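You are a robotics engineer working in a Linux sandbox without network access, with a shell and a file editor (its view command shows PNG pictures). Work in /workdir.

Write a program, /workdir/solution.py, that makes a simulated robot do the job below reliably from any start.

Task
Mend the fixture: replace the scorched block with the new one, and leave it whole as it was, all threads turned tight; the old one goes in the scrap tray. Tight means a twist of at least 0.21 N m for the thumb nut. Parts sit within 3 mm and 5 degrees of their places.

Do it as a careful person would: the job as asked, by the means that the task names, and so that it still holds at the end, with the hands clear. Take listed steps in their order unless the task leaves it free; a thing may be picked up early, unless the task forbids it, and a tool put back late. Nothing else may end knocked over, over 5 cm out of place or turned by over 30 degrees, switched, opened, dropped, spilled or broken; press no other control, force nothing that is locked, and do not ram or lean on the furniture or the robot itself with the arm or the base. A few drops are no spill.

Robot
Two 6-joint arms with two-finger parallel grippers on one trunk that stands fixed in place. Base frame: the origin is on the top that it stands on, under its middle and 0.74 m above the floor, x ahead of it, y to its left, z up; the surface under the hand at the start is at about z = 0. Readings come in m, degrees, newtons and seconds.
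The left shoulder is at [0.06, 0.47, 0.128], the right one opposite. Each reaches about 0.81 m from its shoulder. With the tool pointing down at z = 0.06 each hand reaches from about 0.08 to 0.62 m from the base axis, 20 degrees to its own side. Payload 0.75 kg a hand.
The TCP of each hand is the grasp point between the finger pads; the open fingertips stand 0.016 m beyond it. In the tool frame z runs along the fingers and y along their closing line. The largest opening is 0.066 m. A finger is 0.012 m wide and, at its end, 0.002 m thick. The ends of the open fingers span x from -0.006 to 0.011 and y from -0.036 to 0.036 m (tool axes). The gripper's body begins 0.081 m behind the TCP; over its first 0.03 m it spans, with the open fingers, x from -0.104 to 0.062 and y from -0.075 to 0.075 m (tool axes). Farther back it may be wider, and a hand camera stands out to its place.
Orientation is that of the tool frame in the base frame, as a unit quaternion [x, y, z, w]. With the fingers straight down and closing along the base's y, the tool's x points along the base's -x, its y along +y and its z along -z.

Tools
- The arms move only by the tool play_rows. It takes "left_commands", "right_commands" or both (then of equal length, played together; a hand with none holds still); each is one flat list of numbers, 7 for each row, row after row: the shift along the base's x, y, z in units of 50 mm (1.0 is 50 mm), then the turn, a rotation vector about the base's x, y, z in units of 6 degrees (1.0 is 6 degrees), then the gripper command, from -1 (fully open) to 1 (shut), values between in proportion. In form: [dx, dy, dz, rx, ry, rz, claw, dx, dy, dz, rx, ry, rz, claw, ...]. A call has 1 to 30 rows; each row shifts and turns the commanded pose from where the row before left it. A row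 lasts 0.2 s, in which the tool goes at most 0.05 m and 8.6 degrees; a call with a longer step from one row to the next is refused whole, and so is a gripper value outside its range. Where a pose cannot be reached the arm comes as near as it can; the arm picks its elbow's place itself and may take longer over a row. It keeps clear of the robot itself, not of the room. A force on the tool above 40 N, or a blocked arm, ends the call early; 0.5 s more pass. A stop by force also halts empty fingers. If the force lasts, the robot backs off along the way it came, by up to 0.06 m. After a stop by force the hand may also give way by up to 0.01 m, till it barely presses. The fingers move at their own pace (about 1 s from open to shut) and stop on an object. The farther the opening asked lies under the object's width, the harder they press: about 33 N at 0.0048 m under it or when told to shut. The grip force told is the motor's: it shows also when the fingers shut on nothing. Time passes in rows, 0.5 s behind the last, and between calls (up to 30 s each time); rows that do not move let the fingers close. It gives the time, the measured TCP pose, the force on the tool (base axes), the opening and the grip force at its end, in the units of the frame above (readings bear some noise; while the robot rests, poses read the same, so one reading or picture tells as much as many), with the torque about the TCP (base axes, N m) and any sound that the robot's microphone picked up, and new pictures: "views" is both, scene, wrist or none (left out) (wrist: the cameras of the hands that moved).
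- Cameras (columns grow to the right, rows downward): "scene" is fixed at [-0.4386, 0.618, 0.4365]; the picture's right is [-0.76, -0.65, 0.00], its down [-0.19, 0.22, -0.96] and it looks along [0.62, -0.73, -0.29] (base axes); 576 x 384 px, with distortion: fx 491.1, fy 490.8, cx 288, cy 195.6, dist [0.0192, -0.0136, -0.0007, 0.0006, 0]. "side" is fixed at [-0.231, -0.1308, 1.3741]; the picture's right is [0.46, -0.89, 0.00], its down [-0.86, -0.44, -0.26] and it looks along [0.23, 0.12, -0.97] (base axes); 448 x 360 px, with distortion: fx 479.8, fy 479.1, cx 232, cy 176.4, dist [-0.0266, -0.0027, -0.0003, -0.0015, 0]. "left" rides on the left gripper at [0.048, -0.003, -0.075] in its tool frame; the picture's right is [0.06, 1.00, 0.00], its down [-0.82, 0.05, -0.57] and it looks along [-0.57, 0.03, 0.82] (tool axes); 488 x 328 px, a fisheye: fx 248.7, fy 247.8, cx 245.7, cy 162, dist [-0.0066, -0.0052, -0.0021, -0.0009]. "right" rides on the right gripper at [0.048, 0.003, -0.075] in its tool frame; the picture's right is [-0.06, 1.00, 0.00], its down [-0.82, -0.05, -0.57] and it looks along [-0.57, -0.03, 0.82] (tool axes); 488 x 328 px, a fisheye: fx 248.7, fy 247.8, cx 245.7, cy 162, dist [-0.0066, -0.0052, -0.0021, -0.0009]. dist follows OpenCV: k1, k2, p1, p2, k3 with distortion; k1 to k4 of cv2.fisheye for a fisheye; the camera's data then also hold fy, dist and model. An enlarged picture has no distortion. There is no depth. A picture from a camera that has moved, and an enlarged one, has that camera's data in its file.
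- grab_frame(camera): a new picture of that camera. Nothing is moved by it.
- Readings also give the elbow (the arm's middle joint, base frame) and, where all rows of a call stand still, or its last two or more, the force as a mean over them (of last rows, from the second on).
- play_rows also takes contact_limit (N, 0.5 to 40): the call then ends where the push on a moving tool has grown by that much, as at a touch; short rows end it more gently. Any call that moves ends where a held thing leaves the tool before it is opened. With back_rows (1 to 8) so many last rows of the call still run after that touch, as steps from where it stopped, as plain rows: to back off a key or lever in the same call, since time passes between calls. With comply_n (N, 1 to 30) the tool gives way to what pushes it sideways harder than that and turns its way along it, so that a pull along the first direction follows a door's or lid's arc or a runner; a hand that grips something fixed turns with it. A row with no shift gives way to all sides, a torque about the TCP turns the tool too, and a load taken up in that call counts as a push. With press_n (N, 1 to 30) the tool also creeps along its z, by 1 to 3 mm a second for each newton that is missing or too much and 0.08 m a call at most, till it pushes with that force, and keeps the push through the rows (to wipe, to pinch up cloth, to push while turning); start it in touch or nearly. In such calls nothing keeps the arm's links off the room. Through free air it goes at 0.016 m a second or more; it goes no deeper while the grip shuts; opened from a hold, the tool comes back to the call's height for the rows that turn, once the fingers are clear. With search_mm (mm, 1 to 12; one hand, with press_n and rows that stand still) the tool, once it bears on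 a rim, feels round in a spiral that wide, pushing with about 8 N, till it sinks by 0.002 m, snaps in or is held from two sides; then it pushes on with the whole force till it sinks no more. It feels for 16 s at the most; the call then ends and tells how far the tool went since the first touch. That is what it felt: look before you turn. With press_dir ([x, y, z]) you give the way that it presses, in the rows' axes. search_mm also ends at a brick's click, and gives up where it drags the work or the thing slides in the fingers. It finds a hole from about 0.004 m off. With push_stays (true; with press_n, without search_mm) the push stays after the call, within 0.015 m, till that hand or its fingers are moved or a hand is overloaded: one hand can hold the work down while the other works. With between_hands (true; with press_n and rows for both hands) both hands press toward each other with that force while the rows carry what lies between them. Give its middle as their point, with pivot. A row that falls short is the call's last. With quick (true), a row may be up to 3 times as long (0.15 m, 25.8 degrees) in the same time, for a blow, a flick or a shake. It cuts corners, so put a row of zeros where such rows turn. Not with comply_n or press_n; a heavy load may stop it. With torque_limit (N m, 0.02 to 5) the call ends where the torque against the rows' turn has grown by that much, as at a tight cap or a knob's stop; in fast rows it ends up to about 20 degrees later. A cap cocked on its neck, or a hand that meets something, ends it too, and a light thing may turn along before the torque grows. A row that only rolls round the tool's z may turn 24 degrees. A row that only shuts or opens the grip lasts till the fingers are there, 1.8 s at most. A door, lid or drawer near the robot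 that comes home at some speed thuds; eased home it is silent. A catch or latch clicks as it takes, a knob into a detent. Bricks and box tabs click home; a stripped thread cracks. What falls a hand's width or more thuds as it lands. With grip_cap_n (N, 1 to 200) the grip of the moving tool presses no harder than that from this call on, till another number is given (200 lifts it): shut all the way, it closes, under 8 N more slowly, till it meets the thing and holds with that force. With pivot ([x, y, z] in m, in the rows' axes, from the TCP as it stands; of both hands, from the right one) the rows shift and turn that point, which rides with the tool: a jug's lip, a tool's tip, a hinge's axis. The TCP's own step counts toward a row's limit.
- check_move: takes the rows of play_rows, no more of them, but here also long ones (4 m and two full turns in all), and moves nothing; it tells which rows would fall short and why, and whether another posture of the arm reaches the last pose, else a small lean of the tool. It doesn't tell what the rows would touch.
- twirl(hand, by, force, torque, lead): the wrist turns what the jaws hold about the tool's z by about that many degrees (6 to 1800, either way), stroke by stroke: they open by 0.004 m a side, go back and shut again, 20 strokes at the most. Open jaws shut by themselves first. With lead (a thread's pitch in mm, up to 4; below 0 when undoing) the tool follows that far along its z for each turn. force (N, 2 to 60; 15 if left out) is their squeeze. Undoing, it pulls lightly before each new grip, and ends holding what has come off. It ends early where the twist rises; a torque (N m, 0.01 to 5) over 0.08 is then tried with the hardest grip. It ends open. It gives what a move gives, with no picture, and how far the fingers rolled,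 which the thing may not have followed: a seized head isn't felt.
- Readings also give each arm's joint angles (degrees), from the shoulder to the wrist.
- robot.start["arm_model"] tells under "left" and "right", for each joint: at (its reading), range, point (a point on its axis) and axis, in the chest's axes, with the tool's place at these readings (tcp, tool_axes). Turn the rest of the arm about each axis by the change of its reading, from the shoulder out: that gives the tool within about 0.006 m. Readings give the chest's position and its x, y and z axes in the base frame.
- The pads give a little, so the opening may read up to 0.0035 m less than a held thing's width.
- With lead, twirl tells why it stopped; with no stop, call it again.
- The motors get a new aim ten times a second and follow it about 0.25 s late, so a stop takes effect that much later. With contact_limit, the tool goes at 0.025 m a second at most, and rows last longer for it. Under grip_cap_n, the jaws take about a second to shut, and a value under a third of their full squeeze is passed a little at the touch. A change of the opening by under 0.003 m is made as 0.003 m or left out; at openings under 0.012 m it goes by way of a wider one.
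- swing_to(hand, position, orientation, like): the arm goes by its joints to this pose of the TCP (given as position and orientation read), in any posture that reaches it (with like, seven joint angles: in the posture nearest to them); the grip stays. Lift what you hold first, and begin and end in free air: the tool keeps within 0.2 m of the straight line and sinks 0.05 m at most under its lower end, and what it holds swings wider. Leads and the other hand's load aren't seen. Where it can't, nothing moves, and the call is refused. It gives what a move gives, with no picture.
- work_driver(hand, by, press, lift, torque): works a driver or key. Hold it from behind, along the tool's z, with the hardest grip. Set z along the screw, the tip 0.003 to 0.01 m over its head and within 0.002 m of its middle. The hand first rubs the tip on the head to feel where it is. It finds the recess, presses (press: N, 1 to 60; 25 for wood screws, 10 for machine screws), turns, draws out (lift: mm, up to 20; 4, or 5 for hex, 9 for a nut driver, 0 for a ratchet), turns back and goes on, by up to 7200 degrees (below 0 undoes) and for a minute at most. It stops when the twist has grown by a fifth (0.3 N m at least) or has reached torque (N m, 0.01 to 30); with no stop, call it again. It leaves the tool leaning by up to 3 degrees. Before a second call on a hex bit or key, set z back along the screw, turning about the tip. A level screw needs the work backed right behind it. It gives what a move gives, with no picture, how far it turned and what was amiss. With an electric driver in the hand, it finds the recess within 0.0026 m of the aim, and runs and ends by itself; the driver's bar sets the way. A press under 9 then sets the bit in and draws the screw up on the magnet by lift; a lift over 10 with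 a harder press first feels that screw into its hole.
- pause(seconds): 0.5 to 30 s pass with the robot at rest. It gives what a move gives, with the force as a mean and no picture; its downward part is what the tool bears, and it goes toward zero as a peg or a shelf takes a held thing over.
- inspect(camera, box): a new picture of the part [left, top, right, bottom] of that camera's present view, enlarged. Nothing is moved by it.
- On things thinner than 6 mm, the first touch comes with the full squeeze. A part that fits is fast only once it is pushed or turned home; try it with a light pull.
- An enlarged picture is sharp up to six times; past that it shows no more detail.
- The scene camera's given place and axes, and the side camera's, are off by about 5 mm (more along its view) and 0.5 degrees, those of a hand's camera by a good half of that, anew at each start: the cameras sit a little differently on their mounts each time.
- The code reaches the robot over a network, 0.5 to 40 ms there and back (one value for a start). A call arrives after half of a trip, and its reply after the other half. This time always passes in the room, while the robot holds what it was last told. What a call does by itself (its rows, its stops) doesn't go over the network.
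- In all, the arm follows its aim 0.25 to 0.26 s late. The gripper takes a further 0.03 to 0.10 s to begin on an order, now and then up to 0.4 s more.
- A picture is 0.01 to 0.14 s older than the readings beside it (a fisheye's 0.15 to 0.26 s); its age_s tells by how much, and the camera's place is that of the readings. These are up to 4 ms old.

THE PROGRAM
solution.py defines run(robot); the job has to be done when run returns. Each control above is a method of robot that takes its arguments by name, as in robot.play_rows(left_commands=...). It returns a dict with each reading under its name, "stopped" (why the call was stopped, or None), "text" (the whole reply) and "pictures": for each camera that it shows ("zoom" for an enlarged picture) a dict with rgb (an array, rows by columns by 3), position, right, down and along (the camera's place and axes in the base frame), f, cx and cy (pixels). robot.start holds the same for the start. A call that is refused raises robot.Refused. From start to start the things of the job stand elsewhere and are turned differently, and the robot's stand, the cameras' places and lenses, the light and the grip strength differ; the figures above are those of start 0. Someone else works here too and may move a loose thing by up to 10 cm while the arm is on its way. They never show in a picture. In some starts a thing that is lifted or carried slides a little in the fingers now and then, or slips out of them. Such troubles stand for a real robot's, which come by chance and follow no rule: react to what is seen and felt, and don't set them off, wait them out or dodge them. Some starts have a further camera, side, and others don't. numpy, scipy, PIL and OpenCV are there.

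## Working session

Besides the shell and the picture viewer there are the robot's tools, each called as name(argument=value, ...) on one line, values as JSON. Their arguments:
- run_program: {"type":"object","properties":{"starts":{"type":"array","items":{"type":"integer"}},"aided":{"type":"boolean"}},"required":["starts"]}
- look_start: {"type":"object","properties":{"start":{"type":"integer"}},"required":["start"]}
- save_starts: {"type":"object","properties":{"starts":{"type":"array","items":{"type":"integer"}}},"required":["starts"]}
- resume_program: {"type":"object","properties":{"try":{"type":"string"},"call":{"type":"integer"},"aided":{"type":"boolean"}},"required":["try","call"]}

Start 0 reads:
t: 0.0
left_position: [0.2607, 0.1243, 0.2936]
left_orientation: [0.003, 1.0, 0.007, -0.004]
left_force: [-0.8, 0.1, -0.4]
left_torque: [-0.03, -0.01, 0.01]
left_gripper_width: 0.0661
left_gripper_force: 0.1
left_joint angles: [59.9, 10.7, 0.0, 63.5, 0.0, 106.7, 59.5]
left_elbow: [0.1169, 0.3711, 0.4121]
right_position: [0.2758, -0.084, 0.2936]
right_orientation: [-0.003, 1.0, -0.006, -0.003]
right_force: [0.2, -0.4, 0.3]
right_torque: [-0.02, 0.01, 0.06]
right_gripper_width: 0.0661
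right_gripper_force: 0.0
right_joint angles: [60.8, 21.5, 0.0, 47.4, 0.0, 111.9, 60.4]
right_elbow: [0.1409, -0.3259, 0.3851]
chest position: [0.0, 0.0001, 0.128]
chest axes: [[1.0, -0.0004, 0.0], [0.0004, 1.0, 0.0], [0.0, 0.0, 1.0]]
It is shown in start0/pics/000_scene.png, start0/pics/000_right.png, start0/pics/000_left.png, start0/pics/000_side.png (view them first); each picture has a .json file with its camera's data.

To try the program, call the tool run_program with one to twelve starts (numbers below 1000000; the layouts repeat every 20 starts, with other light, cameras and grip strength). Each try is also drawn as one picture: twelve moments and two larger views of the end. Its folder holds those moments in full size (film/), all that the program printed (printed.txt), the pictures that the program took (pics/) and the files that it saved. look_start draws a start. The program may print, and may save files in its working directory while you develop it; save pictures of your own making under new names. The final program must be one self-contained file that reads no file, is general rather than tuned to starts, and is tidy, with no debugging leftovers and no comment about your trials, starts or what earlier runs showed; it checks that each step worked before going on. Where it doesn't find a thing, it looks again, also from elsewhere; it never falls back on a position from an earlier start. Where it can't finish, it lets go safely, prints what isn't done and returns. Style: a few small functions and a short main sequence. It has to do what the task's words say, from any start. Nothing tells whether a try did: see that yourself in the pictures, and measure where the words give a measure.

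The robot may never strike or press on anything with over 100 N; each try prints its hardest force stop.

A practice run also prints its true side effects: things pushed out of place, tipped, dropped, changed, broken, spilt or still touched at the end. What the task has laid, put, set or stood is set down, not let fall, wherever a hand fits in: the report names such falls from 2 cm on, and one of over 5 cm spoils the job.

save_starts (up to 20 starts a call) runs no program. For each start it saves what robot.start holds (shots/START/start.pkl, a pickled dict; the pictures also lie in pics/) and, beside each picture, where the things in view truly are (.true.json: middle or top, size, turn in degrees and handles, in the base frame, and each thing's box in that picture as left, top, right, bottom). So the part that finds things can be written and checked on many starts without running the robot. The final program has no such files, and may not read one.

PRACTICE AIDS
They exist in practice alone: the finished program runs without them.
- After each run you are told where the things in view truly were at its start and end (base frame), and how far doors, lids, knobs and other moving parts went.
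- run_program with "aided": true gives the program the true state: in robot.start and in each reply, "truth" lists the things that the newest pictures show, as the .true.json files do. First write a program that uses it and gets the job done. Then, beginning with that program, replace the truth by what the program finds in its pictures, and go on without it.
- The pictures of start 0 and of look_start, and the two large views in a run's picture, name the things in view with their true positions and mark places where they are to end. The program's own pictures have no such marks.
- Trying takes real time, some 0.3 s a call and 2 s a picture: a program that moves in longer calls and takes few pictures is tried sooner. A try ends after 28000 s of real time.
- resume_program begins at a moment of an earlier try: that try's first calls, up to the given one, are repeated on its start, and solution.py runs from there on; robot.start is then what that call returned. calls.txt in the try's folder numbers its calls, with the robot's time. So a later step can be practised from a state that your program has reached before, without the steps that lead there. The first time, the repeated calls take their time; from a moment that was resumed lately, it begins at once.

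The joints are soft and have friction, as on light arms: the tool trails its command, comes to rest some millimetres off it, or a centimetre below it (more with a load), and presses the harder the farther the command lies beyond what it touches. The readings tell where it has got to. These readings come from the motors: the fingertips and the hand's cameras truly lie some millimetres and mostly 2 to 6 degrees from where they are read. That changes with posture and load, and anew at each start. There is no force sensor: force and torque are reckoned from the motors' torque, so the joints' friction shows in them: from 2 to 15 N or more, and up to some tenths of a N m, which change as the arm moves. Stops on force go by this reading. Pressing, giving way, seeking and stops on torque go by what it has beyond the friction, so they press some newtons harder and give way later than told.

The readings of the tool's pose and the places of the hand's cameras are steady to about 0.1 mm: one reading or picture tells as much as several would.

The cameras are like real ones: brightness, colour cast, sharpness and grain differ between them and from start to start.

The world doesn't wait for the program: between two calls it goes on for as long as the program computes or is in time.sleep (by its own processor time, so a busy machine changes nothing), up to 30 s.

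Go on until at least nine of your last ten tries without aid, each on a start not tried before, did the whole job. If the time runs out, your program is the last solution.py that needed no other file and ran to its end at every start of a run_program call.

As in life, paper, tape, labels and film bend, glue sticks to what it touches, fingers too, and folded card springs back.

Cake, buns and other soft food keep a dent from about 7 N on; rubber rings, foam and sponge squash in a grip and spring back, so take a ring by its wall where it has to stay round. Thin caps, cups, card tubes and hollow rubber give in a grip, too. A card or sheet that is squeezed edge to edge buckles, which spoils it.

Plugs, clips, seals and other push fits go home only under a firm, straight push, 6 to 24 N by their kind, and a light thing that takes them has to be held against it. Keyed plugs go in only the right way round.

```bash
cd /workdir && ls -laR . | head -50 && for f in start0/pics/*.json; do echo $f; cat $f; echo; done; nproc; free -g; python3 -c "import cv2, scipy, numpy; print(cv2.__version__, scipy.__version__, numpy.__version__)"; pip list 2>/dev/null
```

```text
.:
total 16
drwxr-xr-x  4 agent agent 4096 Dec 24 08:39 .
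drwxr-xr-x 22 root  root  4096 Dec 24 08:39 ..
drwxr-xr-x  2 agent agent 4096 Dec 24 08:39 pics
drwxr-xr-x  3 agent agent 4096 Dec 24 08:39 start0

./pics:
total 8
drwxr-xr-x 2 agent agent 4096 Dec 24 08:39 .
drwxr-xr-x 4 agent agent 4096 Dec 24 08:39 ..

./start0:
total 12
drwxr-xr-x 3 agent agent 4096 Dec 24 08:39 .
drwxr-xr-x 4 agent agent 4096 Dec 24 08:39 ..
drwxr-xr-x 2 agent agent 4096 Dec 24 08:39 pics

./start0/pics:
total 1096
drwxr-xr-x 2 agent agent   4096 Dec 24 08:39 .
drwxr-xr-x 3 agent agent   4096 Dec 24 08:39 ..
-rw-r--r-- 1 agent agent    275 Jan  1  1970 000_left.json
-rw-r--r-- 1 agent agent 234778 Jan  1  1970 000_left.png
-rw-r--r-- 1 agent agent    278 Jan  1  1970 000_right.json
-rw-r--r-- 1 agent agent 237660 Jan  1  1970 000_right.png
-rw-r--r-- 1 agent agent    275 Jan  1  1970 000_scene.json
-rw-r--r-- 1 agent agent 378227 Jan  1  1970 000_scene.png
-rw-r--r-- 1 agent agent    278 Jan  1  1970 000_side.json
-rw-r--r-- 1 agent agent 234664 Jan  1  1970 000_side.png
start0/pics/000_left.json
{"position": [0.2134, 0.1202, 0.3694], "right": [-0.055, 0.9984, 0.013], "down": [0.8214, 0.0378, 0.5692], "along": [0.5678, 0.0419, -0.8221], "f": 248.7, "cx": 245.7, "cy": 162.0, "fy": 247.8, "dist": [-0.0066, -0.0052, -0.0021, -0.0009], "model": "fisheye", "age_s": 0.173}
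start0/pics/000_right.json
{"position": [0.2297, -0.0795, 0.369], "right": [0.0545, 0.9984, -0.0138], "down": [0.8211, -0.037, 0.5697], "along": [0.5683, -0.0423, -0.8218], "f": 248.7, "cx": 245.7, "cy": 162.0, "fy": 247.8, "dist": [-0.0066, -0.0052, -0.0021, -0.0009], "model": "fisheye", "age_s": 0.242}
start0/pics/000_scene.json
{"position": [-0.4386, 0.618, 0.4365], "right": [-0.7615, -0.6481, 0.0], "down": [-0.1889, 0.222, -0.9566], "along": [0.62, -0.7285, -0.2915], "f": 491.1, "cx": 288.0, "cy": 195.6, "fy": 490.8, "dist": [0.0192, -0.0136, -0.0007, 0.0006, 0], "model": "radial", "age_s": 0.088}
start0/pics/000_side.json
{"position": [-0.231, -0.1308, 1.3741], "right": [0.4602, -0.8878, 0.0], "down": [-0.8577, -0.4446, -0.2581], "along": [0.2292, 0.1188, -0.9661], "f": 479.8, "cx": 232.0, "cy": 176.4, "fy": 479.1, "dist": [-0.0266, -0.0027, -0.0003, -0.0015, 0], "model": "radial", "age_s": 0.1}
2
               total        used        free      shared  buff/cache   available
Mem:               3           0           3           0           0           3
Swap:              0           0           0
4.12.0 1.16.1 2.3.5
```

View /workdir/start0/pics/000_scene.png

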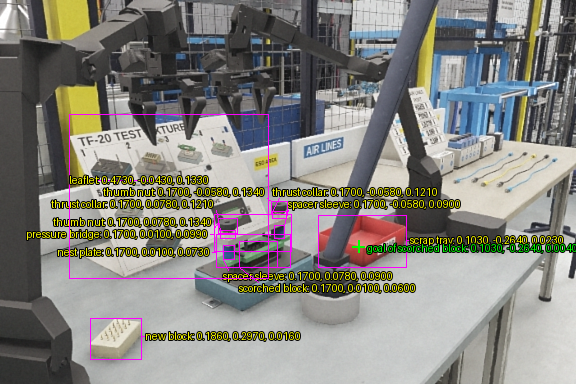

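View /workdir/start0/pics/000_right.png

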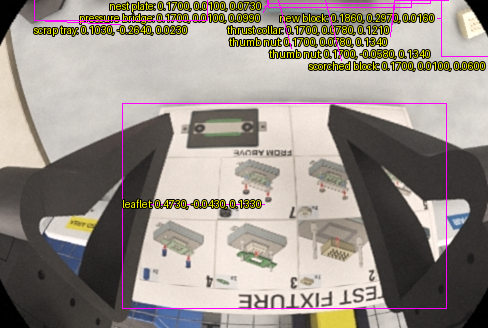

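View /workdir/start0/pics/000_left.png

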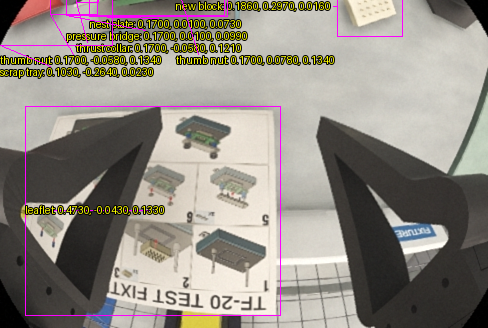

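View /workdir/start0/pics/000_side.png

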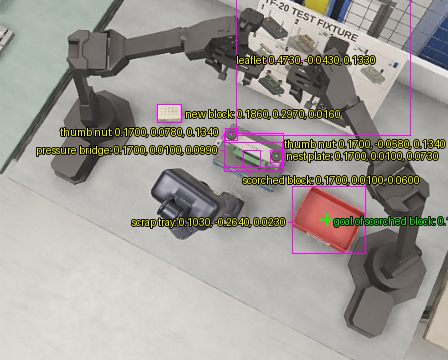

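save_starts(starts=[0,1,2,3,4,5,6,7,8,9,10,11,12,13,14,15,16,17,18,19])

```text
shots/0: start.pkl, pics/000_scene.true.json, pics/000_right.true.json, pics/000_left.true.json, pics/000_side.true.json
shots/1: start.pkl, pics/000_scene.true.json, pics/000_right.true.json, pics/000_left.true.json, pics/000_side.true.json
shots/2: start.pkl, pics/000_scene.true.json, pics/000_right.true.json, pics/000_left.true.json, pics/000_side.true.json
shots/3: start.pkl, pics/000_scene.true.json, pics/000_right.true.json, pics/000_left.true.json, pics/000_side.true.json
shots/4: start.pkl, pics/000_scene.true.json, pics/000_right.true.json, pics/000_left.true.json, pics/000_side.true.json
shots/5: start.pkl, pics/000_scene.true.json, pics/000_right.true.json, pics/000_left.true.json, pics/000_side.true.json
shots/6: start.pkl, pics/000_scene.true.json, pics/000_right.true.json, pics/000_left.true.json, pics/000_side.true.json
shots/7: start.pkl, pics/000_scene.true.json, pics/000_right.true.json, pics/000_left.true.json, pics/000_side.true.json
shots/8: start.pkl, pics/000_scene.true.json, pics/000_right.true.json, pics/000_left.true.json, pics/000_side.true.json
shots/9: start.pkl, pics/000_scene.true.json, pics/000_right.true.json, pics/000_left.true.json, pics/000_side.true.json
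shots/10: start.pkl, pics/000_scene.true.json, pics/000_right.true.json, pics/000_left.true.json, pics/000_side.true.json
shots/11: start.pkl, pics/000_scene.true.json, pics/000_right.true.json, pics/000_left.true.json, pics/000_side.true.json
shots/12: start.pkl, pics/000_scene.true.json, pics/000_right.true.json, pics/000_left.true.json, pics/000_side.true.json
shots/13: start.pkl, pics/000_scene.true.json, pics/000_right.true.json, pics/000_left.true.json, pics/000_side.true.json
shots/14: start.pkl, pics/000_scene.true.json, pics/000_right.true.json, pics/000_left.true.json, pics/000_side.true.json
shots/15: start.pkl, pics/000_scene.true.json, pics/000_right.true.json, pics/000_left.true.json, pics/000_side.true.json
shots/16: start.pkl, pics/000_scene.true.json, pics/000_right.true.json, pics/000_left.true.json, pics/000_side.true.json
shots/17: start.pkl, pics/000_scene.true.json, pics/000_right.true.json, pics/000_left.true.json, pics/000_side.true.json
shots/18: start.pkl, pics/000_scene.true.json, pics/000_right.true.json, pics/000_left.true.json, pics/000_side.true.json
shots/19: start.pkl, pics/000_scene.true.json, pics/000_right.true.json, pics/000_left.true.json, pics/000_side.true.json
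```

```bash
cd /workdir && ls -R shots/0 shots/1; cat shots/0/pics/000_scene.true.json; echo; python3 -c "
import pickle
d=pickle.load(open('shots/0/start.pkl','rb'))
for k,v in d.items():
    if k=='pictures':
        for c,p in v.items(): print(c,{a:(b if a!='rgb' else b.shape) for a,b in p.items()})
    else: print(k,':',v)
"
```

```text
shots/0:
pics
start.pkl

shots/0/pics:
000_left.json
000_left.png
000_left.true.json
000_right.json
000_right.png
000_right.true.json
000_scene.json
000_scene.png
000_scene.true.json
000_side.json
000_side.png
000_side.true.json

shots/1:
pics
start.pkl

shots/1/pics:
000_left.json
000_left.png
000_left.true.json
000_right.json
000_right.png
000_right.true.json
000_scene.json
000_scene.png
000_scene.true.json
000_side.json
000_side.png
000_side.true.json
{"time_s": 0.0, "things": [{"name": "new block", "centre": [0.186, 0.297, 0.016], "size": [0.07, 0.046, 0.031], "yaw": 119.0, "tilt": 0, "foot_top_z": [0.0, 0.031], "box": [90, 318, 141, 359]}, {"name": "nest plate", "centre": [0.17, 0.01, 0.073], "size": [0.168, 0.056, 0.013], "yaw": -90.0, "tilt": 0, "foot_top_z": [0.067, 0.08], "box": [216, 234, 290, 267]}, {"name": "pressure bridge", "centre": [0.17, 0.01, 0.099], "size": [0.168, 0.036, 0.036], "yaw": -90.0, "tilt": 0, "foot_top_z": [0.081, 0.117], "box": [214, 214, 291, 251]}, {"name": "spacer sleeve", "centre": [0.17, 0.078, 0.09], "size": [0.02, 0.019, 0.03], "yaw": -90.0, "tilt": 0, "foot_top_z": [0.075, 0.105], "box": [223, 245, 234, 259]}, {"name": "thrust collar", "centre": [0.17, 0.078, 0.121], "size": [0.025, 0.024, 0.009], "yaw": -90.0, "tilt": 0, "foot_top_z": [0.117, 0.126], "box": [220, 230, 235, 238]}, {"name": "spacer sleeve", "centre": [0.17, -0.058, 0.09], "size": [0.02, 0.019, 0.03], "yaw": -90.0, "tilt": 0, "foot_top_z":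 [0.075, 0.105], "box": [274, 225, 284, 238]}, {"name": "thrust collar", "centre": [0.17, -0.058, 0.121], "size": [0.025, 0.024, 0.009], "yaw": -90.0, "tilt": 0, "foot_top_z": [0.117, 0.126], "box": [272, 211, 286, 218]}, {"name": "thumb nut", "centre": [0.17, 0.078, 0.134], "size": [0.032, 0.03, 0.017], "yaw": -90.0, "tilt": 0, "foot_top_z": [0.126, 0.143], "box": [218, 218, 237, 233]}, {"name": "thumb nut", "centre": [0.17, -0.058, 0.134], "size": [0.032, 0.03, 0.017], "yaw": -90.0, "tilt": 0, "foot_top_z": [0.126, 0.143], "box": [271, 201, 287, 214]}, {"name": "scorched block", "centre": [0.17, 0.01, 0.06], "size": [0.07, 0.046, 0.031], "yaw": -90.0, "tilt": 0, "foot_top_z": [0.045, 0.076], "box": [239, 241, 277, 267]}, {"name": "scrap bin", "top": [0.103, -0.264, 0.004], "size": [0.164, 0.119], "yaw": -92.0}, {"name": "leaflet", "centre": [0.473, -0.043, 0.133], "size": [0.42, 0.193, 0.265], "yaw": -90.0, "tilt": 0, "foot_top_z": [0.0, 0.265], "box": [69, 114, 268, 278]}, {"name": "scrap tray", "centre": [0.103, -0.264, 0.023], "size": [0.17, 0.125, 0.045], "yaw": -92.0, "tilt": 0, "foot_top_z": [0.0, 0.045], "box": [318, 215, 406, 267]}]}
stopped : None
text : t: 0.0
left_position: [0.2607, 0.1243, 0.2936]
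left_orientation: [0.003, 1.0, 0.007, -0.004]
left_force: [-0.8, 0.1, -0.4]
left_torque: [-0.03, -0.01, 0.01]
left_gripper_width: 0.0661
left_gripper_force: 0.1
left_joint angles: [59.9, 10.7, 0.0, 63.5, 0.0, 106.7, 59.5]
left_elbow: [0.1169, 0.3711, 0.4121]
right_position: [0.2758, -0.084, 0.2936]
right_orientation: [-0.003, 1.0, -0.006, -0.003]
right_force: [0.2, -0.4, 0.3]
right_torque: [-0.02, 0.01, 0.06]
right_gripper_width: 0.0661
right_gripper_force: 0.0
right_joint angles: [60.8, 21.5, 0.0, 47.4, 0.0, 111.9, 60.4]
right_elbow: [0.1409, -0.3259, 0.3851]
chest position: [0.0, 0.0001, 0.128]
chest axes: [[1.0, -0.0004, 0.0], [0.0004, 1.0, 0.0], [0.0, 0.0, 1.0]]
t : 0.0
left_position : [0.2607, 0.1243, 0.2936]
left_orientation : [0.003, 1.0, 0.007, -0.004]
left_force : [-0.8, 0.1, -0.4]
left_torque : [-0.03, -0.01, 0.01]
left_gripper_width : 0.0661
left_gripper_force : 0.1
left_joint angles : [59.9, 10.7, 0.0, 63.5, 0.0, 106.7, 59.5]
left_elbow : [0.1169, 0.3711, 0.4121]
right_position : [0.2758, -0.084, 0.2936]
right_orientation : [-0.003, 1.0, -0.006, -0.003]
right_force : [0.2, -0.4, 0.3]
right_torque : [-0.02, 0.01, 0.06]
right_gripper_width : 0.0661
right_gripper_force : 0.0
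right_joint angles : [60.8, 21.5, 0.0, 47.4, 0.0, 111.9, 60.4]
right_elbow : [0.1409, -0.3259, 0.3851]
chest position : [0.0, 0.0001, 0.128]
chest axes : [[1.0, -0.0004, 0.0], [0.0004, 1.0, 0.0], [0.0, 0.0, 1.0]]
scene {'position': array([-0.4386,  0.618 ,  0.4365]), 'right': array([-0.7615, -0.6481,  0.    ]), 'down': array([-0.1889,  0.222 , -0.9566]), 'along': array([ 0.62  , -0.7285, -0.2915]), 'f': 491.1, 'cx': 288.0, 'cy': 195.6, 'fy': 490.8, 'dist': array([ 0.0192, -0.0136, -0.0007,  0.0006,  0.    ]), 'model': 'radial', 'age_s': 0.088, 'rgb': (384, 576, 3)}
right {'position': array([ 0.2297, -0.0795,  0.369 ]), 'right': array([ 0.0545,  0.9984, -0.0138]), 'down': array([ 0.8211, -0.037 ,  0.5697]), 'along': array([ 0.5683, -0.0423, -0.8218]), 'f': 248.7, 'cx': 245.7, 'cy': 162.0, 'fy': 247.8, 'dist': array([-0.0066, -0.0052, -0.0021, -0.0009]), 'model': 'fisheye', 'age_s': 0.242, 'rgb': (328, 488, 3)}
left {'position': array([0.2134, 0.1202, 0.3694]), 'right': array([-0.055 ,  0.9984,  0.013 ]), 'down': array([0.8214, 0.0378, 0.5692]), 'along': array([ 0.5678,  0.0419, -0.8221]), 'f': 248.7, 'cx': 245.7, 'cy': 162.0, 'fy': 247.8, 'dist': array([-0.0066, -0.0052, -0.0021, -0.0009]), 'model': 'fisheye', 'age_s': 0.173, 'rgb': (328, 488, 3)}
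side {'position': array([-0.231 , -0.1308,  1.3741]), 'right': array([ 0.4602, -0.8878,  0.    ]), 'down': array([-0.8577, -0.4446, -0.2581]), 'along': array([ 0.2292,  0.1188, -0.9661]), 'f': 479.8, 'cx': 232.0, 'cy': 176.4, 'fy': 479.1, 'dist': array([-0.0266, -0.0027, -0.0003, -0.0015,  0.    ]), 'model': 'radial', 'age_s': 0.1, 'rgb': (360, 448, 3)}
arm_model : {'left': {'at': [59.85, 10.67, 0.0, 63.55, 0.03, 106.68, 59.55], 'range': [[-175.0, 175.0], [-104.0, 70.0], [0.0, 0.0], [2.0, 178.0], [-175.0, 175.0], [-105.0, 126.0], [-175.0, 175.0]], 'point': [[0.06, 0.47, -0.048], [0.06, 0.47, 0.0], [0.06, 0.47, 0.0], [0.1173, 0.3714, 0.2838], [0.2139, 0.2049, 0.3382], [0.2623, 0.1217, 0.3654], [0.2614, 0.1231, 0.2607]], 'axis': [[0.0, 0.0, -1.0], [0.8647, 0.5022, 0.0], [0.0, 0.0, 0.0], [0.8647, 0.5022, 0.0], [-0.4833, 0.8321, -0.272], [0.8648, 0.5021, -0.0004], [0.0082, -0.0133, 0.9999]], 'slides': [False, False, False, False, False, False, False], 'tcp': [0.2607, 0.1244, 0.1657], 'tool_axes': [[-1.0, 0.0046, 0.0075], [0.0047, 0.9999, 0.0132], [-0.0074, 0.0133, -0.9999]]}, 'right': {'at': [60.77, 21.53, 0.0, 47.39, 0.04, 111.94, 60.42], 'range': [[-175.0, 175.0], [-104.0, 70.0], [0.0, 0.0], [2.0, 178.0], [-175.0, 175.0], [-105.0, 126.0], [-175.0, 175.0]], 'point': [[0.06, -0.47, -0.048], [0.06, -0.47, 0.0], [0.06, -0.47, 0.0], [0.1408, -0.3256, 0.2573], [0.2319, -0.1628, 0.3292], [0.2775, -0.0813, 0.3652], [0.2767, -0.0827, 0.2605]], 'axis': [[0.0, 0.0, 1.0], [-0.8727, 0.4883, 0.0], [0.0, 0.0, 0.0], [-0.8727, 0.4883, 0.0], [0.4556, 0.8142, 0.3598], [-0.8728, 0.4881, 0.0007], [-0.0078, -0.0126, -0.9999]], 'slides': [False, False, False, False, False, False, False], 'tcp': [0.276, -0.0839, 0.1655], 'tool_axes': [[-1.0, -0.0055, 0.0071], [-0.0056, 0.9999, -0.0126], [-0.007,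 -0.0126, -0.9999]]}}
```

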